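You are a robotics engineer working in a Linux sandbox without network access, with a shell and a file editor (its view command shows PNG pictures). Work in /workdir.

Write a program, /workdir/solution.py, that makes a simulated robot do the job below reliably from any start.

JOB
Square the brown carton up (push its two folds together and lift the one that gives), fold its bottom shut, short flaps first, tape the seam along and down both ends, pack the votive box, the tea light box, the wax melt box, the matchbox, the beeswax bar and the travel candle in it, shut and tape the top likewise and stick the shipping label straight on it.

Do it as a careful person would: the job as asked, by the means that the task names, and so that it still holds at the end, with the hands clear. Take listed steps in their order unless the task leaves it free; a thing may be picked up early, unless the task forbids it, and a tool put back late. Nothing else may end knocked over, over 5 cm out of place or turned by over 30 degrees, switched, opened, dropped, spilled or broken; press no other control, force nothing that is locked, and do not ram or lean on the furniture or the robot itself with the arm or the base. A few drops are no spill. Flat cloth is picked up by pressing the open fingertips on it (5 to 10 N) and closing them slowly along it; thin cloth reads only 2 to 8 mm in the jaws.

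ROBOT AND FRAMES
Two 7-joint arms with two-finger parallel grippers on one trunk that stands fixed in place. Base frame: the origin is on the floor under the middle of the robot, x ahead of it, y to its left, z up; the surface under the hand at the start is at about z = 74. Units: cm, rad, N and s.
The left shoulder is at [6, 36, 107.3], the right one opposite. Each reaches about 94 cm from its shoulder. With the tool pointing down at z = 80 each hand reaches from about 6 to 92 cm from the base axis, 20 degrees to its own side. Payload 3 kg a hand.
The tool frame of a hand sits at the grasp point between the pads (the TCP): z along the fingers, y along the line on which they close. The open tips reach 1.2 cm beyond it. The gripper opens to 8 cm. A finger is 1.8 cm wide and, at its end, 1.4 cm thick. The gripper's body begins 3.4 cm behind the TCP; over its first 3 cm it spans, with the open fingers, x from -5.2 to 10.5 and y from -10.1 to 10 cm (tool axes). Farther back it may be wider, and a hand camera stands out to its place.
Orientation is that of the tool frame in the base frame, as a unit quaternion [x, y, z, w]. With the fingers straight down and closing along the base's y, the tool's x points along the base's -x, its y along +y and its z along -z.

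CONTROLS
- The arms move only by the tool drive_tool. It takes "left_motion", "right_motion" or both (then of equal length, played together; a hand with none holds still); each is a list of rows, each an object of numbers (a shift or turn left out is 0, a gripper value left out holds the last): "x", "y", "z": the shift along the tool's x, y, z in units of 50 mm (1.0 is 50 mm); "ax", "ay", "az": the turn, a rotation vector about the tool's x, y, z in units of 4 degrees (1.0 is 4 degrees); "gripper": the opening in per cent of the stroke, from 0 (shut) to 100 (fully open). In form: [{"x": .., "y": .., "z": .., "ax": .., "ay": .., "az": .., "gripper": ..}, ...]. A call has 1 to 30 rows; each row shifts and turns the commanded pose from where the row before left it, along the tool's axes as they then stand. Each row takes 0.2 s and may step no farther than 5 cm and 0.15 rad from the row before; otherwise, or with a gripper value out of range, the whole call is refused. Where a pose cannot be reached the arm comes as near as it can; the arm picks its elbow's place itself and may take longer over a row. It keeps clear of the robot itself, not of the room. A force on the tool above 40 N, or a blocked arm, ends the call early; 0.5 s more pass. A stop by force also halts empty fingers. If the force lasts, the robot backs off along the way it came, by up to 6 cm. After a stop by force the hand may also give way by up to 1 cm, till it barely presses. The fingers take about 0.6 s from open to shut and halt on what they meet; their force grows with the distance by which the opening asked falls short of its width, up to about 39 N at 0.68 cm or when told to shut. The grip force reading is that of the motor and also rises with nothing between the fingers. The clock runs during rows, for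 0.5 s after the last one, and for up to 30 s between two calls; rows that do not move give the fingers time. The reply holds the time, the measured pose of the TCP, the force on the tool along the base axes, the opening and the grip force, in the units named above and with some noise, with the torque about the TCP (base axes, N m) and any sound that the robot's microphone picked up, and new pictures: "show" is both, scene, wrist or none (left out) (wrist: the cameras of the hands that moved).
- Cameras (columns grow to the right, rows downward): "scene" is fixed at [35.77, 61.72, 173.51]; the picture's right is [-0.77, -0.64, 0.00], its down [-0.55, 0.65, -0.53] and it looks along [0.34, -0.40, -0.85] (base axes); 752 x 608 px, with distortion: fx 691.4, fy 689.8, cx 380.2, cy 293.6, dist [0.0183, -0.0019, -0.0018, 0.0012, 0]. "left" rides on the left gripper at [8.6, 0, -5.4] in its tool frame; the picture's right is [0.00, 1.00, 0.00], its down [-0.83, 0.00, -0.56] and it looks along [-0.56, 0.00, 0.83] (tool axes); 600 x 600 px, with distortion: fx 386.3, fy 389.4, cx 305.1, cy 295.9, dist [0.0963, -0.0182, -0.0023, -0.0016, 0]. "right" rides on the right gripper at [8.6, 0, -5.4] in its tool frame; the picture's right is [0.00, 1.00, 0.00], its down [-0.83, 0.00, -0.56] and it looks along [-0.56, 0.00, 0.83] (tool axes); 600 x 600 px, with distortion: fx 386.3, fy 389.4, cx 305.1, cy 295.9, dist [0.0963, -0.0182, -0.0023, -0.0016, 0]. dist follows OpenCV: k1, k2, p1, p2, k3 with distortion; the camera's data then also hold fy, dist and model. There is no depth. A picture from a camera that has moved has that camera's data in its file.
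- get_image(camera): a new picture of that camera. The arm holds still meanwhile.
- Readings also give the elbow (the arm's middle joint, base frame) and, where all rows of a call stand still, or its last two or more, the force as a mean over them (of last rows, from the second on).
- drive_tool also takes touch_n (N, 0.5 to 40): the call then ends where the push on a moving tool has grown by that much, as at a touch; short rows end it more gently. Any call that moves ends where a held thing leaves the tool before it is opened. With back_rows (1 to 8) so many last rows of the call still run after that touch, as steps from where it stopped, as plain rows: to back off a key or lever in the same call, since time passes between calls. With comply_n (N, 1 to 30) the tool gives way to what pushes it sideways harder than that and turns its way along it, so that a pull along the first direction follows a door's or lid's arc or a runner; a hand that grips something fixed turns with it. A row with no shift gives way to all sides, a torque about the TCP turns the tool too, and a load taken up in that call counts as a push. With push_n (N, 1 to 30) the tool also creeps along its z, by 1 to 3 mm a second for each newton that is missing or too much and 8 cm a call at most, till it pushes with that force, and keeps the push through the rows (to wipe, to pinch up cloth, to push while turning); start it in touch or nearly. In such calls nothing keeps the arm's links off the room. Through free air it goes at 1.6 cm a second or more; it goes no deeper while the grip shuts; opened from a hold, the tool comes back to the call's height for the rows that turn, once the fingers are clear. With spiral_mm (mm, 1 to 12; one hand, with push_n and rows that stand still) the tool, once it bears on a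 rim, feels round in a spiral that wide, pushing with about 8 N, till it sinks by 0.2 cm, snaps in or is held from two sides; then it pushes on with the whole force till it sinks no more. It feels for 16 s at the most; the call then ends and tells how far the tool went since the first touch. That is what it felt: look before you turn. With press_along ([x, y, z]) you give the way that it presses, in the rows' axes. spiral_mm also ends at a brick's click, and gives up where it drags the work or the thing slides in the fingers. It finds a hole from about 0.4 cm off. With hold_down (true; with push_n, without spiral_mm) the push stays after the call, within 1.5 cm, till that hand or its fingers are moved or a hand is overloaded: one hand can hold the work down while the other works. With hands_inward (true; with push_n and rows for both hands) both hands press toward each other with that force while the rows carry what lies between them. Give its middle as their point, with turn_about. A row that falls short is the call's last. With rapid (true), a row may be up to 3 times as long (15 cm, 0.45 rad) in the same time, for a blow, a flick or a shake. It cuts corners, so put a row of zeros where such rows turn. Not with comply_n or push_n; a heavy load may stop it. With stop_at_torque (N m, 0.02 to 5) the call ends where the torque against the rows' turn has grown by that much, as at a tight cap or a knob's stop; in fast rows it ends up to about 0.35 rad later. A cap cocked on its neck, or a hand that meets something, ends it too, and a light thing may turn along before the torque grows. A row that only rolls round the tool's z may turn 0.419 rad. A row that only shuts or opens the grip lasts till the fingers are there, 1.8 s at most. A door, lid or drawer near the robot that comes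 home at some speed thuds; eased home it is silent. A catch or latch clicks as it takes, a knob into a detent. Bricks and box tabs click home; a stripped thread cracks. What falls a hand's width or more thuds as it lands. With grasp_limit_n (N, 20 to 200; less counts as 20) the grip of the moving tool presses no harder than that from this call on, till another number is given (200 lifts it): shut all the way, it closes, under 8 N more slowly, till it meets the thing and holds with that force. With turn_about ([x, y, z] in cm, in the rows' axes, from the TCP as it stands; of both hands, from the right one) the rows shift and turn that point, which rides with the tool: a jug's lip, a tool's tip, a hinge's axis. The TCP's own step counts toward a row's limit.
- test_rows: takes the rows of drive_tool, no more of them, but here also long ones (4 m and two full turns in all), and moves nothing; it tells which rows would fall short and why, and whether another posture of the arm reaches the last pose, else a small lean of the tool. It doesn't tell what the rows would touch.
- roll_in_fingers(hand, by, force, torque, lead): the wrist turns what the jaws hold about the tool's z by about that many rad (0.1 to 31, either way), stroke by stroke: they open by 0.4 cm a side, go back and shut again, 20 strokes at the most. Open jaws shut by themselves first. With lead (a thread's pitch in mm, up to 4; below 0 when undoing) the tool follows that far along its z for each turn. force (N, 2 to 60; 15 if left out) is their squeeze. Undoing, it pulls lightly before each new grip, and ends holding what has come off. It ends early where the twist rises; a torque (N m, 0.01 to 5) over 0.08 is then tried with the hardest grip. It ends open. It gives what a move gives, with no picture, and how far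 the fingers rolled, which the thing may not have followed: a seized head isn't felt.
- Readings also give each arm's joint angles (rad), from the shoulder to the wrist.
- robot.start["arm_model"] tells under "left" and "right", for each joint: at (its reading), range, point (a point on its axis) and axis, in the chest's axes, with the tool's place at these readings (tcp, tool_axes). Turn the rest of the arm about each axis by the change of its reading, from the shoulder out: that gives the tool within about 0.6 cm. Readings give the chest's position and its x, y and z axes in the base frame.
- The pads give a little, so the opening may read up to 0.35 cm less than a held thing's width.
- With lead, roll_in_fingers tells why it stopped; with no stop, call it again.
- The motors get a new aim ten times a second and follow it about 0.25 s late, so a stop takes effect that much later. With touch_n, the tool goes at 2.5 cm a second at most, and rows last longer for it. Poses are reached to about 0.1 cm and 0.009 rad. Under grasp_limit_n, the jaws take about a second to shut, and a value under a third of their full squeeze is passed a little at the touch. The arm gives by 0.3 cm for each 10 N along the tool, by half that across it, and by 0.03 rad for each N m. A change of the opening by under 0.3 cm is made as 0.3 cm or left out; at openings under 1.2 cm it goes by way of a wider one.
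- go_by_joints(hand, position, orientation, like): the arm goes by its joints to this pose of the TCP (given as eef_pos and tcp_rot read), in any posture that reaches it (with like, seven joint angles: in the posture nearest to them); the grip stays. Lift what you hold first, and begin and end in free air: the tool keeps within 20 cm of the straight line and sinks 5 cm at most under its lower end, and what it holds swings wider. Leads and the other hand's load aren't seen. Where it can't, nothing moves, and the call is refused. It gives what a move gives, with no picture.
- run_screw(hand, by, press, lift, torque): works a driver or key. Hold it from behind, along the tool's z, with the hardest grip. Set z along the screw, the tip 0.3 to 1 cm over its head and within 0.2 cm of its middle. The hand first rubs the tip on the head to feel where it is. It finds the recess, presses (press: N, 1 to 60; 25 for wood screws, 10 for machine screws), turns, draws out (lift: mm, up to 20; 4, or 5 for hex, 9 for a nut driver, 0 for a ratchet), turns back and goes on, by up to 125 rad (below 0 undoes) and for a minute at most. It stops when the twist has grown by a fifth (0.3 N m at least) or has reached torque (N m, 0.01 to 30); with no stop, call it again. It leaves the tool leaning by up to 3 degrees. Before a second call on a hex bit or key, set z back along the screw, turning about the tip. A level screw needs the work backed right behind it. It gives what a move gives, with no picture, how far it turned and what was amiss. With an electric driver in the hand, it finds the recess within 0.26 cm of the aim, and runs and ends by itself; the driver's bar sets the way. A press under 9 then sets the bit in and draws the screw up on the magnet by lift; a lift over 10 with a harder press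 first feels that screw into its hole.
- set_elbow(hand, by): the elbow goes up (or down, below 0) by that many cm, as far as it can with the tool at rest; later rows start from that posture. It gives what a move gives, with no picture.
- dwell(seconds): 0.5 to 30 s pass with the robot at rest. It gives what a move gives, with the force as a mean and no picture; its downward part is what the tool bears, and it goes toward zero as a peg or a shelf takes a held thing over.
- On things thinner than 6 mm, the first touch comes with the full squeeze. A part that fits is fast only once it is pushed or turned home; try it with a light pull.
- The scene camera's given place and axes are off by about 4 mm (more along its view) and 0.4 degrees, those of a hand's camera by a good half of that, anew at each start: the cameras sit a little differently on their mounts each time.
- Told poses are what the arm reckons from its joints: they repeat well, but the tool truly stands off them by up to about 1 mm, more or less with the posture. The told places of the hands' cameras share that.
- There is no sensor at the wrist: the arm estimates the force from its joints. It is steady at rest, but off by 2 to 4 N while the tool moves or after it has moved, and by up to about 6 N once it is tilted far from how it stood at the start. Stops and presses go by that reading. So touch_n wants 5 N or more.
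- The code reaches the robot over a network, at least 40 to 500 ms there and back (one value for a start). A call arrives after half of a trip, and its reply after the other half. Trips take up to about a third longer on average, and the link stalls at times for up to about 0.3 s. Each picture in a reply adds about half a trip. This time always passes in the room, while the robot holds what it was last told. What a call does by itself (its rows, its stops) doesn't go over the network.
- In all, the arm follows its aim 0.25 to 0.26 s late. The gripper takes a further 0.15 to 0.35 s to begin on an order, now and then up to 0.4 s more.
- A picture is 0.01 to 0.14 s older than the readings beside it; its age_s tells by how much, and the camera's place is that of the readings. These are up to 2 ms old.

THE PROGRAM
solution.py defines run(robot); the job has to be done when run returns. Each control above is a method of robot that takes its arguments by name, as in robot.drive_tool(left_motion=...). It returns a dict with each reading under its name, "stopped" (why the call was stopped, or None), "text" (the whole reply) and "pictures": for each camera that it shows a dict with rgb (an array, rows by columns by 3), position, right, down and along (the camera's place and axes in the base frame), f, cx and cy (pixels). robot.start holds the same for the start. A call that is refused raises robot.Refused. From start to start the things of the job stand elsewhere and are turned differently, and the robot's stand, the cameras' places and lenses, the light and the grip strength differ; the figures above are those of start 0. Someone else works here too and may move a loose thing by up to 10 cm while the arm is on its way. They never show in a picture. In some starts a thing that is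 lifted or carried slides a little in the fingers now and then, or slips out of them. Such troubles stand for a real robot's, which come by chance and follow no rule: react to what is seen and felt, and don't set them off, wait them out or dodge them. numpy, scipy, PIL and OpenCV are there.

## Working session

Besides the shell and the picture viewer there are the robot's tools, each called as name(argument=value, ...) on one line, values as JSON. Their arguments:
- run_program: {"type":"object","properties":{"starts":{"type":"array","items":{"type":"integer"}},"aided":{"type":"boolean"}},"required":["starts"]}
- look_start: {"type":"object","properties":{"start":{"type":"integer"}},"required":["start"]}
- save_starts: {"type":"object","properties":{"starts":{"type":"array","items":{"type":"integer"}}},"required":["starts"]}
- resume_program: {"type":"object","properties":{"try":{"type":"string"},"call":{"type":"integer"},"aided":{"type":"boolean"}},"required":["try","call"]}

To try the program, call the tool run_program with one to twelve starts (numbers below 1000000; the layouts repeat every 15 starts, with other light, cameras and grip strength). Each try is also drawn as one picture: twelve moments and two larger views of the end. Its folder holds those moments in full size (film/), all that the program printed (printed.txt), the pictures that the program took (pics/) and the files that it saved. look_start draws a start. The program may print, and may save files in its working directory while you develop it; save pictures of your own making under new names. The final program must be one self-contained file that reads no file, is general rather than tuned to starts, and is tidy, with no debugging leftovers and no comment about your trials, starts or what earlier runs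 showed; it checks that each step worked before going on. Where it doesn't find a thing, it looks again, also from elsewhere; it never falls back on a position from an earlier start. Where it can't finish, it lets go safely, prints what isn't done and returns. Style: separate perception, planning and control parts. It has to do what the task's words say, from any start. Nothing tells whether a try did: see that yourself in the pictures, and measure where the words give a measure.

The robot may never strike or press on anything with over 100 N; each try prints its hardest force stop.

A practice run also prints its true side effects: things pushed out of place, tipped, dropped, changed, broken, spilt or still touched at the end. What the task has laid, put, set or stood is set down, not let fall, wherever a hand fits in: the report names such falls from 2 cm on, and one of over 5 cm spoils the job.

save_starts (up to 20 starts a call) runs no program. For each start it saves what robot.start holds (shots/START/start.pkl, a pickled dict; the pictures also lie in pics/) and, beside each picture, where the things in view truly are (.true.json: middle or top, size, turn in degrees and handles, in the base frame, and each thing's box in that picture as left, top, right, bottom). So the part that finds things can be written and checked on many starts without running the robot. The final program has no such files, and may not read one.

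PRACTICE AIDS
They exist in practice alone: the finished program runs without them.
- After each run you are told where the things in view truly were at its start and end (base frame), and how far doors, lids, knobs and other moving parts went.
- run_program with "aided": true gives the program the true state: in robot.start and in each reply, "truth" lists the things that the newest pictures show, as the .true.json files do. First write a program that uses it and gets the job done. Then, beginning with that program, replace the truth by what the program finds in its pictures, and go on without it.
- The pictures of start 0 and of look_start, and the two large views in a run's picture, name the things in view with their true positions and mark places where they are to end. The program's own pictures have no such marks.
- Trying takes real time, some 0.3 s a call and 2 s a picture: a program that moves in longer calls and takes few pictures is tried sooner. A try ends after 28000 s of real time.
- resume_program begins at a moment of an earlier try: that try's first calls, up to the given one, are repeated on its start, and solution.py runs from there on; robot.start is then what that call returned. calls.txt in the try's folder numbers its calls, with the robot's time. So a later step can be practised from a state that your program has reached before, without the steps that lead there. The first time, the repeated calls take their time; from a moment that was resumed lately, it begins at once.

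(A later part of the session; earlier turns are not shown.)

```bash
cd /workdir/dev; sed -n 1,400p d_control.py
```

```text
from c_plan import *  #D
from b_see import reported_pose  #D
from dbg2 import *  #D


# ======================================================================================================================
# Control: pose-level moves on top of the robot's controls, and the skills that are made of them
# ======================================================================================================================

class Arms:
    """Both hands. `aim` is the pose that each was last told, from which the next rows start."""

    def __init__(self, robot):
        self.robot, self.reply, self.sounds = robot, robot.start, []
        self.aim = {hand: self.pose(hand) for hand in HANDS}

    def call(self, control, **arguments):
        """Call a control of the robot and note what the microphone picked up."""
        try:
            reply = getattr(self.robot, control)(**arguments)
        except self.robot.Refused as why:
            raise Stopped(f"{control} was refused: {why}") from why
        finally:  #D
            count(control)  #D
        for line in reply["text"].splitlines():
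            if line.startswith("heard:"):
                self.sounds += line[len("heard:"):].replace(",", " ").split()
        return reply

    def pose(self, hand):
        return reported_pose(self.reply, hand)

    def force(self, hand):
        return np.array(self.reply[hand + "_force"], float)

    def torque(self, hand):
        return np.array(self.reply[hand + "_torque"], float)

    def jaw(self, hand):
        return self.reply[hand + "_gripper_width"]

    def grip_force(self, hand):
        return self.reply[hand + "_finger_force"]

    def heard(self):
        """The sounds since this was last asked."""
        sounds, self.sounds = self.sounds, []
        return sounds

    def picture(self, hand):
        """A new picture, together with the latest readings."""
        return {**self.reply, **self.call("get_image", camera=hand)}

    def forget_aim(self, hand):
        self.aim[hand] = self.pose(hand)

    def _rows(self, hand, poses):
        rows, last = [], self.aim[hand]
        for pose in poses:
            shift = last.local(pose.p) / 5
            spin = Rotation.from_matrix(last.R.T @ pose.R).as_rotvec() / math.radians(4)
            row = dict(zip(("x", "y", "z", "ax", "ay", "az"), map(float, np.r_[shift, spin])))
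            if pose.jaw is not None:
                row["gripper"] = float(np.clip(pose.jaw * 12.5, 0, 100))
            rows.append(row)
            last = pose
        return rows

    def _fill(self, ways, step, turn):
        """Subdivide the hands' waypoints alike, so that no row is longer than asked."""
        filled, last = {hand: [] for hand in ways}, dict(self.aim)
        for k in range(max(map(len, ways.values()))):
            goal = {hand: way[min(k, len(way) - 1)] for hand, way in ways.items()}
            rows = max(math.ceil(max(np.linalg.norm(goal[h].p - last[h].p) / step,
                                     turn_between(last[h].R, goal[h].R) / turn, 1) - 1e-6) for h in ways)
            for hand in ways:
                filled[hand] += [between(last[hand], goal[hand], (i + 1) / rows) for i in range(rows)]
            last = goal
        return filled

    def follow(self, ways, step=4.0, turn=7.5, **options):
        """Drive each hand through its waypoints; gives why that ended early, or None."""
        ways = self._fill(ways, step, turn)
        for first in range(0, max(map(len, ways.values())), 30):
            part = {hand: way[first:first + 30] for hand, way in ways.items()}
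            self.reply = self.call("drive_tool", **{h + "_motion": self._rows(h, w) for h, w in part.items()}, **options)
            why = self.reply["stopped"] or next((line for line in self.reply["text"].splitlines() if "out of reach" in line), None)
            for hand, way in part.items():
                self.aim[hand] = self.pose(hand) if why or "push_n" in options else way[-1].opened(None)
            if why:
                note(self, why)  #D
                return why
        return None

    def drive(self, ways, **options):
        """As follow, where an early end is a failure."""
        why = self.follow(ways, **options)
        if why:
            raise Stopped(why)

    def move(self, hand, *poses, **options):
        self.drive({hand: list(poses)}, **options)

    def shift(self, hand, by, **options):
        self.move(hand, self.aim[hand].shifted(by), **options)

    def press(self, hand, poses, force, toward, **options):
        """Follow the poses while pushing in a base-frame direction."""
        along = [float(v) for v in self.aim[hand].R.T @ unit(toward)]
        self.move(hand, *poses, push_n=force, press_along=along, **options)

    def ease(self, hand, pose, slack):
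        """Go gently to a pose. A touch on the way is a failure, unless the hand is within `slack` of it by then."""
        why = self.follow({hand: [pose]}, step=0.5, touch_n=10)
        if why and self.aim[hand].apart(pose, 3) > slack:
            raise Stopped(why)

    def travel(self, ways, **options):
        """A move through free air that ends exactly at its goals."""
        self.drive(ways, **options)
        for hand in ways:
            self.forget_aim(hand)
        off = {hand: way[-1:] for hand, way in ways.items() if way[-1].apart(self.aim[hand]) > 0.2}
        if off:
            self.drive(off)
        for hand, way in ways.items():
            if way[-1].apart(self.pose(hand)) > 1:
                self.forget_aim(hand)
                raise Stopped(f"the {hand} hand does not reach {np.round(way[-1].p)}")

    def swing(self, ways, **options):
        """As travel, with the wrists turning toward the first waypoints the way that they can."""
        self.travel({hand: swing_over(hand, self.aim[hand], way[0]) + way[1:] for hand, way in ways.items()}, **options)

    def reaches(self, hand, poses):
        """Whether the arm could go through these poses from its present posture."""
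        return "fall short" not in self.call("test_rows", **{hand + "_motion": self._rows(hand, poses)})["text"]

    def _go_by_joints(self, hand, pose, posture):
        try:
            self.reply = self.call("go_by_joints", hand=hand, position=pose.p.tolist(),
                                   orientation=Rotation.from_matrix(pose.R).as_quat().tolist(), like=np.radians(posture).tolist())
        except Stopped as why:
            note(self, why)  #D
            return self.swing({hand: [pose]})
        self.forget_aim(hand)
        if self.reply["stopped"]:
            raise Stopped(self.reply["stopped"])

    def jump(self, hand, pose, posture=None):
        """Take the empty hand through high, free air to a pose, and the arm to a posture: a plain one if none is given.

        A twisted arm swings wide as it unwinds, so it does that on its own side.
        """
        if posture is None and np.degrees(np.abs(self.reply[hand + "_joint angles"]))[[2, 4]].max() > 75:
            say("~", end="")  #D
            self.follow({hand: [Pose(PARK[hand].p, self.aim[hand].R)]})
            self._go_by_joints(hand, PARK[hand], plain_posture(hand, PARK[hand]))
        self._go_by_joints(hand, pose, posture or plain_posture(hand, pose))
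        if pose.jaw is not None and abs(self.jaw(hand) - pose.jaw) > 0.5:
            self.set_jaw(hand, pose.jaw)

    def set_jaw(self, hand, width, **options):
        self.follow({hand: [self.aim[hand].opened(width)]}, **options)

    def rise(self, height, hands=HANDS):
        """Lift the hands that are below that height, and draw them in a little if they are stretched out."""
        ways = {}
        for hand in hands:
            if self.aim[hand].p[2] < height - 1:
                ways[hand] = [within_reach(hand, self.aim[hand].at_height(height), 3)]
        why = ways and self.follow(ways)
        if why and self.reply["stopped"]:
            raise Stopped(why)


def drag_flat_carton(arms, carton, by):
    """Slide the flat carton under the open fingertips of the left hand."""
    pose = Pose(carton.middle * [1, 1, 0] + (TABLE + 1.3 + TIP) * Z, tool_axes(-Z, -carton.axis), 8)
    arms.swing({LEFT: [pose.shifted(15 * Z), pose.shifted(0.5 * Z)]})
    arms.press(LEFT, [arms.aim[LEFT]] * 8, 14, -Z)
    arms.press(LEFT, [arms.aim[LEFT].shifted(by)], 14, -Z, step=0.5)
    arms.shift(LEFT, 3 * Z, step=1)


def open_folds(arms, carton, fingers, by):
    """Push the folds together, lift the right one, slide the carton `by`, and take its walls up to square."""
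    axis, across = carton.axis, carton.across

    def raise_fold(start, end, force):
        way = [arms.aim[RIGHT].shifted(carton.fold(skew) - carton.fold(start)) for skew in sweep(start, end, 2)]
        arms.press(RIGHT, way, force, across)
        if (arms.aim[RIGHT].p - way[-1].p) @ across > 3.5:
            raise Failed("the fold slipped off the fingers")

    def at_fold(skew):
        lane = (fingers[RIGHT].p - carton.hinge) @ axis
        return Pose(carton.fold(skew) + by + lane * axis - across + (0.6 - ramp(skew, 50, 80)) * Z, fingers[RIGHT].R)

    outside = {hand: pose.shifted(0.35 * SIDE[hand] * across) for hand, pose in fingers.items()}
    arms.travel({hand: [pose.shifted(2 * Z)] for hand, pose in outside.items()})
    arms.drive({hand: [pose] for hand, pose in outside.items()}, step=0.4)
    arms.drive({LEFT: [fingers[LEFT].shifted(-0.3 * across)], RIGHT: [fingers[RIGHT].shifted(1.3 * across)]}, step=0.5)
    skew = carton.skew
    if skew < 6:
        arms.press(RIGHT, [arms.aim[RIGHT]] * 12, 29, across)
        arms.press(RIGHT, [arms.aim[RIGHT].shifted(2 * Z)], 29, across, step=0.15)
        skew = 8.5
    raise_fold(skew, max(skew + 2, 22), 16)
    raise_fold(max(skew + 2, 22), 46, 9)
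    arms.shift(LEFT, 0.3 * Z, step=0.2)
    arms.drive({hand: [arms.aim[hand].shifted(by)] for hand in HANDS}, step=1)
    upright = arms.aim[LEFT]
    arms.move(LEFT, *[upright.turned(axis, -tilt, upright.at(-0.9, 0, TIP)).shifted(max(0, 1.8 * sin(tilt) - 0.25) * Z - 1.2 * sin(tilt) * across)
                      for tilt in sweep(0, 28, 4)])
    arms.move(RIGHT, *map(at_fold, sweep(50, 92, 2)))
    arms.move(RIGHT, *map(at_fold, sweep(92, 46, 3)))
    arms.drive({LEFT: [arms.aim[LEFT].shifted(2 * across + 6 * Z)], RIGHT: [arms.aim[RIGHT].shifted(6 * Z - 3 * across)]}, step=2)


def set_creases(arms, carton, lane, confirm):
    """Take the raised fold far over to the left, so that the walls spring back to square."""
    across, brace = carton.across, brace_pose(carton).shifted(lane * carton.axis)
    carton = carton.shifted(lane * carton.axis - 0.2 * across)

    def arc(start, end, sink):
        return [hook_pose(carton, skew, sink) for skew in sweep(start, end, 2.5)]

    def pressed(start, end, force):
        off = arms.aim[RIGHT].p - hook_pose(carton, start).p
        arms.press(RIGHT, [pose.shifted(off) for pose in arc(start, end, 0)], force, -Z)

    # The walls give at a touch, so the one fingertip first presses them down a little: then the other is sure to be under the fold.
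    first = carton.skew - 9
    hook = hook_pose(carton, first, 0.4)
    arms.swing({LEFT: [brace.shifted(22 * Z + 3 * across), brace.shifted(8 * Z + 2 * across)],
                RIGHT: [hook.shifted(16 * Z - 1.5 * across), hook.shifted(10 * Z - 1.5 * across)]})
    confirm()
    arms.drive({LEFT: [brace.shifted(0.3 * Z + 1.5 * across)], RIGHT: [hook.shifted(4 * Z - 1.2 * across)]}, step=2)
    arms.move(LEFT, brace, step=0.4)
    arms.move(RIGHT, hook.shifted(-1.2 * across), hook.shifted(-0.3 * across), step=0.5)
    arms.move(RIGHT, *[hook_pose(carton, skew, 0.4 - 0.3 * ramp(skew, first, first + 15)) for skew in sweep(first, 78, 2.5)])
    arms.press(RIGHT, [arms.aim[RIGHT]] * 6, 22, -Z)
    arms.shift(LEFT, 2.0 * across + 0.3 * Z, step=0.5)
    pressed(78, 94, 22)
    summit = arms.aim[RIGHT].p[2] + SHORT * (1 - sin(94))
    arms.move(LEFT, *[arms.aim[LEFT].shifted(by) for by in (2 * across + 6 * Z, 12 * across + 14 * Z, 24 * across + 26 * Z - 6 * X)])
    # Unbraced, the carton may slide under the push; how far the fold has sunk tells how far it has really gone over.
    for _ in range(5):
        pressed(94, 100, 22)
        sunk = summit - arms.aim[RIGHT].p[2]
        say(f"sunk{sunk:.2f}")  #D
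        if sunk > 0.3:
            break
    else:
        raise Failed("the carton slides instead of folding over")
    skew = min(90 + math.degrees(math.acos(1 - sunk / SHORT)), 118)
    say(f"slid{(arms.aim[RIGHT].p - hook_pose(carton, skew).p) @ across:.1f},{(arms.aim[RIGHT].p - hook_pose(carton, skew).p)[2]:.1f}")  #D
    off = arms.aim[RIGHT].p - hook_pose(carton, skew).p
    carton, high = carton.shifted(off @ across * across), max(off[2] - 0.2, 0)
    arms.move(RIGHT, *arc(skew, 120, 0.1 - high), *arc(120, 137, -high))
    arms.move(RIGHT, *arc(137, 110, -high), *arc(110, 95, -0.2 - high))
    arms.shift(RIGHT, Z - 2 * across, step=0.4)
    arms.shift(RIGHT, 5 * Z)


def stand_up(arms, carton, station, confirm):
    """Pinch the upper bottom flap of the lying tube, let the tube hang from it, and stand it on its top flaps."""
    axis, across, e1, e2 = carton.axis, carton.across, station.R[:, 0], station.R[:, 1]
    crease = carton.fold(carton.skew) + LONG / 2 * across + CARD / 2 * Z - DEPTH / 2 * axis
    pinch = Pose(crease - (FLAP - 1.8) * axis, tool_axes(axis, -across), 5)
    arms.swing({RIGHT: [pinch.shifted(14 * Z - 9 * axis), pinch.shifted(-6 * axis)]})
    confirm()
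    arms.move(RIGHT, pinch, step=1.5)
    arms.set_jaw(RIGHT, 0)
    arms.shift(RIGHT, 16 * Z, step=2)
    crease = station.at(-SHORT / 2 * cos(carton.skew), -SHORT / 2, FLAP + DEPTH)
    stood = Pose(crease + (FLAP - 1.8) * Z - CARD / 2 * e2, tool_axes(-Z, -e1))
    hanging = stood.turned(e1, 3, crease)
    arms.move(RIGHT, Pose(arms.aim[RIGHT].p, tool_axes(-Z, -across)), hanging.shifted(7.5 * Z), step=2, turn=6)
    arms.move(RIGHT, hanging.shifted(0.1 * Z), stood, step=0.8, turn=3)
    arms.set_jaw(RIGHT, 4)
    arms.shift(RIGHT, 8 * Z)


def fold_short_flaps(arms, carton, confirm):
    """Bend both short flaps far in, so that they stay nearly shut."""
    rim, (e1, e2, _) = carton.rim, carton.rim.R.T
    first = {LEFT: carton.flaps[FAR_FLAP] - 18, RIGHT: carton.flaps[NEAR_FLAP] - 18}

    def touch(hand, angle):
        end, tilt, yaw = (1, 14 * ramp(angle, 20, 90) - 2, 35) if hand == LEFT else (-1, 38, 30)
        R = rot(e2, end * tilt) @ tool_axes(-Z, end * (cos(yaw) * e2 + sin(yaw) * e1))
        return on_flap(rim.at(end * LONG / 2, -end * 0.8, -0.4), -end * e1, R, max(angle, first[hand]), 5.4 - ramp(angle, 10, 70))

    ready, start = {hand: touch(hand, first[hand]) for hand in HANDS}, min(first.values())
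    aside = {LEFT: 18 * e2 - 3 * e1, RIGHT: -18 * e2}
    arms.swing({hand: [pose.shifted(8 * Z + aside[hand]), pose.shifted(6 * Z)] for hand, pose in ready.items()})
    confirm()
    arms.drive({hand: [pose] for hand, pose in ready.items()}, step=2)
    arms.drive({hand: [touch(hand, angle) for angle in (*sweep(start, 135, 5), *sweep(135, 55, 6))] for hand in HANDS})
    arms.drive({LEFT: [arms.aim[LEFT].shifted(12 * Z - 2 * e1)], RIGHT: [arms.aim[RIGHT].shifted(12 * Z - 12 * e1)]})


def shut_long_flaps(arms, carton, confirm):
    """Shut the long flaps and leave the left hand holding both down.

    They would jam on the corners of the short flaps, so the left hand keeps those flat till the right flap is over them.
    """
    rim, (e1, e2, _) = carton.rim, carton.rim.R.T
    left, right = carton.flaps[[LEFT_FLAP, RIGHT_FLAP]]
    hold = Pose.placing([0, 0, TIP], rim.at(0, 3.6, -0.3), rot(e1, -4) @ tool_axes(-Z, e2), 8)
    pinch = Pose(rim.at(-LONG / 2 + 0.7, -SHORT / 2 - CARD / 2, 6), tool_axes(e1, Z))

    def rolled(angle):
        return pinch.turned(e1, -angle, rim.at(0, -SHORT / 2, 0))

    def straddle(angle, reach=4.2):
        out = -(reach if angle > 0 else FLAP) * sin(angle)
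        touch = rim.at(-2, SHORT / 2 + CARD * cos(angle) + out, reach * cos(angle) + CARD * sin(angle))
        return Pose.placing([0, 0, TIP], touch - 4 * e2, rot(e2, 18) @ tool_axes(-Z, -e1), 8)

    first = rolled(right).opened(4.5)
    arms.swing({LEFT: [hold.shifted(15 * Z)], RIGHT: [first.shifted(-9 * e1 + 10 * Z - 6 * e2), first.shifted(-7 * e1 + 3 * Z)]})
    confirm()
    if max(left, right) < 22:
        arms.move(LEFT, hold.shifted(4 * Z), hold, step=1.5)
    arms.move(RIGHT, first.shifted(-5 * e1), first, step=2)
    arms.set_jaw(RIGHT, 0)
    arms.move(RIGHT, *map(rolled, sweep(right, 50, 5)))
    ready = straddle(left).shifted(1.8 * e2)
    arms.move(LEFT, hold.shifted(12 * Z), ready.shifted(8 * Z))
    arms.move(RIGHT, *map(rolled, sweep(50, 73, 5)))
    arms.move(LEFT, ready, step=2)
    arms.move(LEFT, *map(straddle, sweep(left - 5, 72, 5)))
    arms.set_jaw(RIGHT, 1.6)
    arms.shift(RIGHT, -6 * e1, step=1.5)
    arms.move(LEFT, *map(straddle, (78, 85, 90)))
    level = Pose(arms.aim[RIGHT].p - 12 * e2 + 4 * Z, pinch.R)
    arms.move(RIGHT, level, Pose(level.p + 4 * e1 - 12 * e2 + 6 * Z, rot(e2, -40) @ tool_axes(-Z, -e2)))
    leaning = arms.aim[LEFT]
    arms.press(LEFT, [leaning.turned(e2, tilt - 18, leaning.at(0, 0, TIP)).shifted(0.9 * (abs(sin(tilt)) - sin(18)) * Z)
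                      for tilt in sweep(18, -29, 4)], 12, -Z)
    arms.press(LEFT, [arms.aim[LEFT]] * 8, 25, -Z, hold_down=True)


def hold_seam(arms, top):
    """Hold down long flaps that already lie shut."""
    e1, e2, _ = top.R.T
    hold = Pose.placing([0, 0, TIP], top.at(-2, 0, 0.2), rot(e2, -29) @ tool_axes(-Z, -e1), 8)
    arms.swing({LEFT: [hold.shifted(15 * Z), hold.shifted(3 * Z)]})
    arms.move(LEFT, hold, step=0.7)
    arms.press(LEFT, [arms.aim[LEFT]] * 8, 25, -Z, hold_down=True)


def hold_left_flap(arms, top):
    """Take the left hand off the seam and hold the carton down beside it."""
    e1, e2, _ = top.R.T
    side = Pose.placing([0.9, 0, TIP], top.at(0, 6.3, 0), rot(e1, -35) @ tool_axes(-Z, e2), 8)
    lifted = arms.aim[LEFT].shifted(4 * Z)
    arms.move(LEFT, lifted, step=0.7)
    arms.travel({LEFT: [lifted.shifted(14 * e2 + 2 * Z), side.shifted(10 * e2 + 6 * Z), side.shifted(3 * Z)]})
    arms.move(LEFT, side.shifted(0.2 * Z), step=0.7)
    arms.press(LEFT, [arms.aim[LEFT]] * 8, 22, -Z, hold_down=True)


def renew_hold(arms):
    """An overload of either hand ends the left hand's push on the carton."""
    if arms.force(LEFT)[2] < 14:
        say("renew")  #D
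        arms.press(LEFT, [arms.aim[LEFT]] * 8, 23, -Z, hold_down=True)


class Taping:
    """One strip from the gun in the right hand: up the far wall, along the seam toward the robot, down the near wall.

    The gun rips as tape pays out and snaps as it is cut. It twists in the jaws if pressed hard, so its pressure is
    set by how far the hand is told into the card, and it passes both corners with room to spare.
    """

    END, TAIL = LONG / 2 + CARD, 5.0
    START = END + ROLLER_RADIUS + 2.5, -TAIL - 0.2, 87

    def __init__(self, arms, top):
        self.arms, self.top, self.grip, self.handle, self.attached = arms, top, GUN_GRASP, arms.jaw(RIGHT), False
        self.e1, self.e2, self.free, self.snaps = top.R[:, 0], top.R[:, 1], 0.0, 0

    def gun(self, along, height, slope, twist=0):
        """The hand that has the roller at a place, or presses it toward the robot from there by a twist of the jaws."""
        hand = gun_frame(self.top.at(along, 0, height), -self.e1, slope) * self.grip
        return hand.turned(self.e2, twist, hand.p)

    def roller(self):
        return self.top.local((self.arms.pose(RIGHT) * self.grip.inverse()).p)

    def twisting(self):
        """The torque with which the far wall pushes the roller back."""
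        return self.free - self.arms.torque(RIGHT) @ self.e2

    def roll(self, *stations, **options):
```

```bash
cd /workdir/dev; sed -n 400,760p d_control.py
```

```text
    def roll(self, *stations, **options):
        """Take the roller through places as for `gun`; gives whether tape paid out on the way."""
        self.arms.move(RIGHT, *[self.gun(*station) for station in stations], **options)
        return self.listen(*stations[-1][3:])

    def listen(self, twist=0):
        tlog(self, "")  #D
        sounds = [sound for sound in self.arms.heard() if sound in ("rip", "snap")]
        self.attached = sounds[-1] == "rip" if sounds else self.attached
        self.snaps += sounds.count("snap")
        if abs(self.arms.jaw(RIGHT) - self.handle) > 0.3 + twist / 20:
            raise Failed("the gun has turned in the fingers")
        return "rip" in sounds

    def approach(self):
        """Raise the gun about its heavy head, which would sag in the fingers if lifted level, and carry it low to the far wall."""
        arms, start = self.arms, self.gun(*self.START)
        low = carried_low(Pose(start.p - 4 * self.e2, rot(self.e1, -40) @ start.R), self.grip, 1.0)
        leaning = Pose(start.p - 4 * self.e2 - 5 * Z, low.R)
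        arms.move(RIGHT, *gun_turn(arms.aim[RIGHT], low.R, self.grip, 0.3), step=2.5, turn=5)
        arms.travel({RIGHT: [beside(self.top, low), low, leaning, start]}, step=3.5)

    def allow_for(self, slide):
        """Go on with the gun as it now sits in the fingers, unless that is too far off."""
        if abs(slide[0]) > 1.5 or abs(slide[3]) > 10:
            raise Failed("the gun has slid in the fingers")
        if abs(slide[0]) > 0.5 or abs(slide[3]) > 2.5:
            self.grip = gun_grip(slide)
            self.arms.travel({RIGHT: [self.gun(*self.START)]}, step=1.5)

    def finish(self):
        """Lay the rest of the strip; gives whether it is all in one piece."""
        self.along_seam()
        self.down_near_wall()
        whole = not self.snaps
        self.cut()
        return whole

    def up_far_wall(self):
        arms, wall, low = self.arms, self.END + ROLLER_RADIUS, -self.TAIL - 0.2
        self.roll((wall + 1.2, low, 87), step=0.7)
        self.free = arms.torque(RIGHT) @ self.e2
        for along in sweep(wall + 1.2, wall - 2.4, 0.3):
            if self.roll((along, low, 87)) or self.twisting() > 0.3:
                break
        else:
            raise Failed("the roller does not meet the far wall")
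        say("|touch")  #D
        # Jaws bear more the farther they are twisted on the handle, which makes up for a weak grip.
        along, least = along - 1.0, np.clip(1.1 * (30 - arms.grip_force(RIGHT)), 0, 12)
        for twist in (least, least + 2, least + 4):
            self.roll((along, low + 0.3 + (twist - least) / 12, 87, twist), step=0.3, turn=1.5)
            if self.attached:
                break
        self.roll((along, low + 1.2, 87, twist), step=0.4)
        self.snaps = 0
        if not self.roll((along, -0.7, 87, twist), (along, -0.1, 87), (along, ROLLER_RADIUS + 0.8, 87), step=0.5, turn=2):
            raise Failed("no tape was laid on the far wall")

    def over_far_corner(self):
        """Set the roller on the top, and give where. The gun may have slid and turned in the jaws on its way up the wall."""
        for clearance, landing in zip((0.8, 1.6, 2.4, 3.2, 4.0), self.END - np.array([1.0, 1.6, 2.2, 2.6, 3.0])):
            self.arms.move(RIGHT, *[self.gun(along, ROLLER_RADIUS + clearance, 87) for along in (self.roller()[0], landing + 0.2)], step=0.4)
            say(f"c{self.twisting():.1f}", end=" ")  #D
            if self.twisting() < 0.45:
                self.arms.follow({RIGHT: [self.gun(landing, ROLLER_RADIUS - 0.3, 87)]}, step=0.3, touch_n=12)
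                self.listen()
                if self.twisting() < 0.55:
                    return landing
        raise Failed("the roller is caught on the far corner")

    def along_seam(self):
        say("|top")  #D
        landing = self.over_far_corner()
        for along in landing - np.arange(0.3, 1.2, 0.2):
            height = self.roller()[2]
            self.roll((along, height - 0.3, 87), step=0.6)
            if self.roller()[2] > height - 0.15:
                break
        for along, slope in ((along - 0.8, 88), (5, 95)):
            self.roll((along, self.roller()[2] - 0.3, slope), step=0.6)
        # The roller now bears on the top, whose height is known: that tells where the handle really sits in the jaws.
        self.grip = self.grip.shifted((ROLLER_RADIUS - 0.05 - self.roller()[2]) * X)
        hold_left_flap(self.arms, self.top)
        height = ROLLER_RADIUS - 0.4
        if not self.roll((0, height, 80), (-5, height, 80), (1 - self.END, height, 70), step=0.6):
            raise Failed("no tape was laid along the seam")

    def down_near_wall(self):
        say("|near")  #D
        arms, clear, height = self.arms, -self.END - ROLLER_RADIUS - 1.0, ROLLER_RADIUS - 0.2
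        self.roll((-self.END - 0.4, height, 68), (clear, height, 65), step=0.4)
        self.roll(*[(clear, 0.2, slope) for slope in sweep(65, 0, 5)], (clear, -0.5, 0))
        for firmer in (0.15, 0.45, 0.75):
            free = arms.force(RIGHT) @ self.e1  #D
            arms.follow({RIGHT: [self.gun(clear + 2.6, -1.5, 0)]}, step=0.12, touch_n=9)
            self.listen()
            say(f"P{free - arms.force(RIGHT) @ self.e1:.0f}", end=" ")  #D
            if self.roller()[2] > -0.3:
                raise Failed("the roller is caught on the near corner")
            pressed = arms.aim[RIGHT].shifted(firmer * self.e1)
            arms.move(RIGHT, pressed.shifted(-0.4 * Z), pressed.shifted((-self.TAIL - self.roller()[2]) * Z), step=0.5)
            say(f"P{free - arms.force(RIGHT) @ self.e1:.0f}", end=" ")  #D
            if self.listen():
                return
            self.roll((clear, -self.TAIL, 0), (clear, -0.5, 0), step=1)
        raise Failed("no tape was laid on the near wall")

    def cut(self):
        """Tip the gun about its roller till the blade crosses the taut tape."""
        say("|cut")  #D
        arms = self.arms
        axle = (arms.aim[RIGHT] * self.grip.inverse()).p
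        for turn in (30, 10, 10, 5, 5, 5, 5, 5):
            if not self.attached:
                break
            arms.move(RIGHT, *[arms.aim[RIGHT].turned(self.e2, angle, axle).shifted(-angle / 200 * Z) for angle in sweep(0, turn, 3)])
            self.listen()
        if self.attached:
            raise Failed("the tape was not cut")
        arms.shift(RIGHT, -4 * self.e1, step=0.8)
        arms.forget_aim(RIGHT)


def take_gun(arms, grasp):
    arms.move(RIGHT, grasp.shifted(4 * Z), grasp.shifted(2 * Z), step=1.5)
    arms.ease(RIGHT, grasp, 0.35)
    arms.set_jaw(RIGHT, 0)
    if not 1.7 < arms.jaw(RIGHT) < 2.7:
        raise Failed("the fingers did not close on the gun's handle")


def return_gun(arms, place, grip, top):
    """Carry the gun round the right side of the carton to just over its place: low, and leaning to the side that it lies on."""
    hand = arms.aim[RIGHT].shifted(Z)
    clear = beside(top, hand.turned(top.R[:, 0], min(math.degrees(math.asin(-hand.R[2, 2])) - 45, 0), hand.p))
    way = gun_turn(gun_grasp(place, grip), clear.R, grip, 2)
    arms.travel({RIGHT: [clear, carried_low(between(clear, way[-1], 0.4), grip, 2), *way[::-1]]}, step=3.5, turn=6)


def slide_gun(arms, hand, way, pinched):
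    """Take the gun along over the table, by its handle or with the open fingertips pressed on its roll."""
    arms.swing({hand: [within_reach(hand, way[0].shifted(height * Z), spare) for height, spare in ((26, 1.5), (14, 0.5), (4, 0))]})
    arms.follow({hand: [way[0] if pinched else way[0].shifted(-0.5 * Z)]}, step=0.3, touch_n=9)
    if arms.pose(hand).p[2] > way[0].p[2] + 1:
        raise Failed("the fingers did not come down on the gun as it seemed to lie")
    if pinched:
        arms.set_jaw(hand, 0)
        arms.move(hand, *[pose.opened(None) for pose in way[1:]], step=0.8, turn=3)
        arms.set_jaw(hand, way[0].jaw)
    else:
        arms.press(hand, [arms.aim[hand]] * 8, 20, -Z)
        for first in range(1, len(way), 9):
            arms.press(hand, [pose.at_height(arms.aim[hand].p[2]) for pose in way[first:first + 9]], 20, -Z, step=0.8, turn=3)
    arms.move(hand, within_reach(hand, arms.aim[hand].shifted(7 * Z), 0), step=1.5)


def lay_gun_down(arms, grasp):
    arms.move(RIGHT, grasp.shifted(2.5 * Z), step=1)
    arms.follow({RIGHT: [grasp.shifted(-0.3 * Z)]}, step=0.3, touch_n=10)
    say(f"gun{arms.pose(RIGHT).p[2] - grasp.p[2]:.1f}")  #D
    arms.set_jaw(RIGHT, 6)
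    arms.shift(RIGHT, 8 * Z)


def turn_over(arms, carton, station, confirm):
    """Clamp the long walls and roll the carton onto its taped bottom.

    Fingertips hold only where they lie nearly flat on the wall; a hand that is pitched down more merely backs it.
    """
    depth, half = 8.4, SHORT / 2 + CARD
    start, end = carton.top.shifted(-(depth + 0.15) * Z), station.shifted((depth - 0.1) * Z)

    def hands(axle, roll, left_pitch, right_pitch, play=-0.6):
        e1, e2, upper = axle.R[:, 0], axle.R[:, 1], 0.9 * Z
        left, right = tool_axes(-e2, Z), rot(e2, roll) @ tool_axes(e2, -Z)
        return {hand: Pose.placing(upper @ R + [0, 0, TIP], axle.p + SIDE[hand] * (half + play) * e2 + upper, rot(e1, SIDE[hand] * pitch) @ R, jaw)
                for hand, R, pitch, jaw in ((LEFT, left, left_pitch, 0), (RIGHT, right, right_pitch, 8))}

    def ways(*stages):
        return {hand: [hands(*stage)[hand] for stage in stages] for hand in HANDS}

    for hand in HANDS:
        arms.jump(hand, Pose(start.at(-2, 23 * SIDE[hand], 24), DOWN if hand == LEFT else tool_axes(-Z, -Y)))
    arms.travel({hand: [pose.shifted(14 * Z), pose.shifted(5 * Z)] for hand, pose in hands(start, 0, 8, 42, 4).items()})
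    confirm()
    arms.travel(ways((start, 0, 8, 42, 3)))
    arms.drive(ways((start, 0, 8, 42)), step=0.5)
    up, over = start.at_height(TABLE + 23), end.at_height(TABLE + 23)
    arms.drive(ways((up, 0, 8, 42)), step=1.5)
    arms.drive(ways(*[(up, 0, 8, pitch) for pitch in sweep(42, 0, 4)], *[(up, 0, pitch, 0) for pitch in sweep(8, 25, 4)]))
    arms.drive(ways(*[(between(up, over, roll / 180), roll, 25, 0) for roll in sweep(0, 180, 5)], (over, 180, 25, 4), (over, 180, 25, 9)))
    arms.drive(ways((end.shifted(2 * Z), 180, 25, 9)), step=1.5)
    arms.drive(ways((end, 180, 25, 9)), step=0.4)
    arms.drive(ways((end, 180, 25, 9, 3)), step=0.6)
    arms.drive(ways((end.shifted(26 * Z), 180, 25, 25, 12)))


def flare_long_flaps(arms, carton, confirm):
    """Bend the long flaps far out, so that they stay clear of the hand that packs."""
    rim, (e1, e2, _) = carton.rim, carton.rim.R.T
    first = {LEFT: -max(carton.flaps[LEFT_FLAP], 3) - 10, RIGHT: -max(carton.flaps[RIGHT_FLAP], 3) - 10}

    def touch(hand, bend):
        side = SIDE[hand]
        R = rot(e1, -side * 15) @ tool_axes(-Z, side * e2)
        return on_flap(rim.at(0, side * (SHORT / 2 + CARD), 0), side * e2, R, max(bend, first[hand]), 6)

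    ready = {hand: touch(hand, first[hand]) for hand in HANDS}
    arms.swing({hand: [pose.shifted(12 * Z + 8 * SIDE[hand] * e2), pose.shifted(5 * Z)] for hand, pose in ready.items()})
    confirm()
    arms.drive({hand: [pose] for hand, pose in ready.items()}, step=1.5)
    arms.drive({hand: [touch(hand, bend) for bend in (*sweep(min(first.values()), 115, 5), *sweep(115, 50, 6))] for hand in HANDS})
    arms.drive({hand: [arms.aim[hand].shifted(10 * Z)] for hand in HANDS})


def holds(arms, name):
    return arms.jaw(LEFT) > min(SIZE[name]) - 0.5 and arms.grip_force(LEFT) > 5


def grasp_good(arms, name, grasp):
    """Close on the good from the hover, and lift it off the table."""
    arms.move(LEFT, grasp.backed(5), step=1.5)
    arms.ease(LEFT, grasp, 0.7)
    arms.set_jaw(LEFT, 0, grasp_limit_n=20)
    if not holds(arms, name) or arms.jaw(LEFT) > grasp.jaw - 0.5:
        raise Failed(f"the fingers did not close on the {name}")
    arms.shift(LEFT, 3 * Z + unit(SHOULDER[LEFT] - grasp.p), step=1)


def set_down(arms, name, goal, feel=True):
    """Lower the held good till it bears on what is under it, and let it go."""
    arms.travel({LEFT: [goal.at_height(min(arms.aim[LEFT].p[2], goal.p[2] + 4.5))]}, step=2)
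    if not holds(arms, name):
        raise Failed(f"the {name} slipped out of the fingers")
    if not arms.follow({LEFT: [goal.shifted(0.5 * Z)]}, step=0.4, touch_n=10) and feel:
        arms.follow({LEFT: [goal.shifted(-0.8 * Z)]}, step=0.12, touch_n=7)
    if arms.pose(LEFT).p[2] > goal.p[2] + 1.2:
        say(f"high{arms.pose(LEFT).p[2] - goal.p[2]:.1f}")  #D
        arms.press(LEFT, [arms.aim[LEFT]] * 12, 14, -Z)
    say(f"{name[:3]}{arms.pose(LEFT).p[2] - goal.p[2]:.1f}")  #D
    arms.set_jaw(LEFT, arms.jaw(LEFT) + 1.5)


def push_aside(arms, floor):
    """Push the box just set down to the right wall, where the hand has no room to set it."""
    R = arms.aim[LEFT].R
    start, end = Pose(floor.at(0, 5.0, 4.2), R), Pose(floor.at(0, 1.2, 4.2), R)
    arms.move(LEFT, start.shifted(2.5 * Z).opened(0), start, step=1)
    arms.move(LEFT, end, step=0.5)
    arms.move(LEFT, end.shifted(floor.R[:, 1] + Z), end.shifted(floor.R[:, 1] + 5 * Z), step=1)


def take_label(arms, label):
    """Pinch the label's free end and peel it off the feeder."""
    forward, pinch = label.R[:, 0], label_pinch(label)
    arms.travel({RIGHT: [pinch.shifted(-5 * forward - 0.5 * Z)]})
    arms.move(RIGHT, pinch.shifted(-0.5 * Z), pinch, step=1)
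    arms.set_jaw(RIGHT, 0)
    rep(arms, "label")  #D
    arms.shift(RIGHT, -2 * forward + 2 * Z, step=0.4)
    arms.shift(RIGHT, -5 * forward + 14 * Z, step=1)


def stick_label(arms, place, lowest):
    """Set the label's far end on the carton, lay it down toward the robot, and slide the finger out from under it."""
    e1, first = place.R[:, 0], laying_pose(place, 58)
    arms.travel({RIGHT: [first.shifted(6 * Z).opened(0), first.shifted(Z)]}, step=2.5)
    arms.move(RIGHT, first, step=0.4)
    arms.move(RIGHT, *[laying_pose(place, slope) for slope in (*sweep(58, 30, 3), *sweep(30, lowest, 1.5), 14.5)])
    arms.move(RIGHT, *[arms.aim[RIGHT].shifted(0.25 * Z).opened(1.6)] * 2)
    arms.shift(RIGHT, -4.5 * e1, step=0.3)
    arms.shift(RIGHT, -3 * e1 + 8 * Z, step=1)


def smooth_label(arms, label):
    """Stroke the label down from end to end with the shut fingertips."""
    e1 = label.R[:, 0]
    start = Pose.placing([0.9, 0, TIP], label.at(LABEL_LENGTH / 2 - 1.5, -1, 0), rot(e1, 20) @ label_axes(e1, 90), 0)
    arms.travel({RIGHT: [start.shifted(8 * Z), start.shifted(0.6 * Z)]})
    arms.press(RIGHT, [arms.aim[RIGHT]] * 6, 8, -Z)
    arms.press(RIGHT, [arms.aim[RIGHT].shifted((3 - LABEL_LENGTH) * e1)], 8, -Z, step=0.4)
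    arms.shift(RIGHT, 6 * Z, step=1.5)
```

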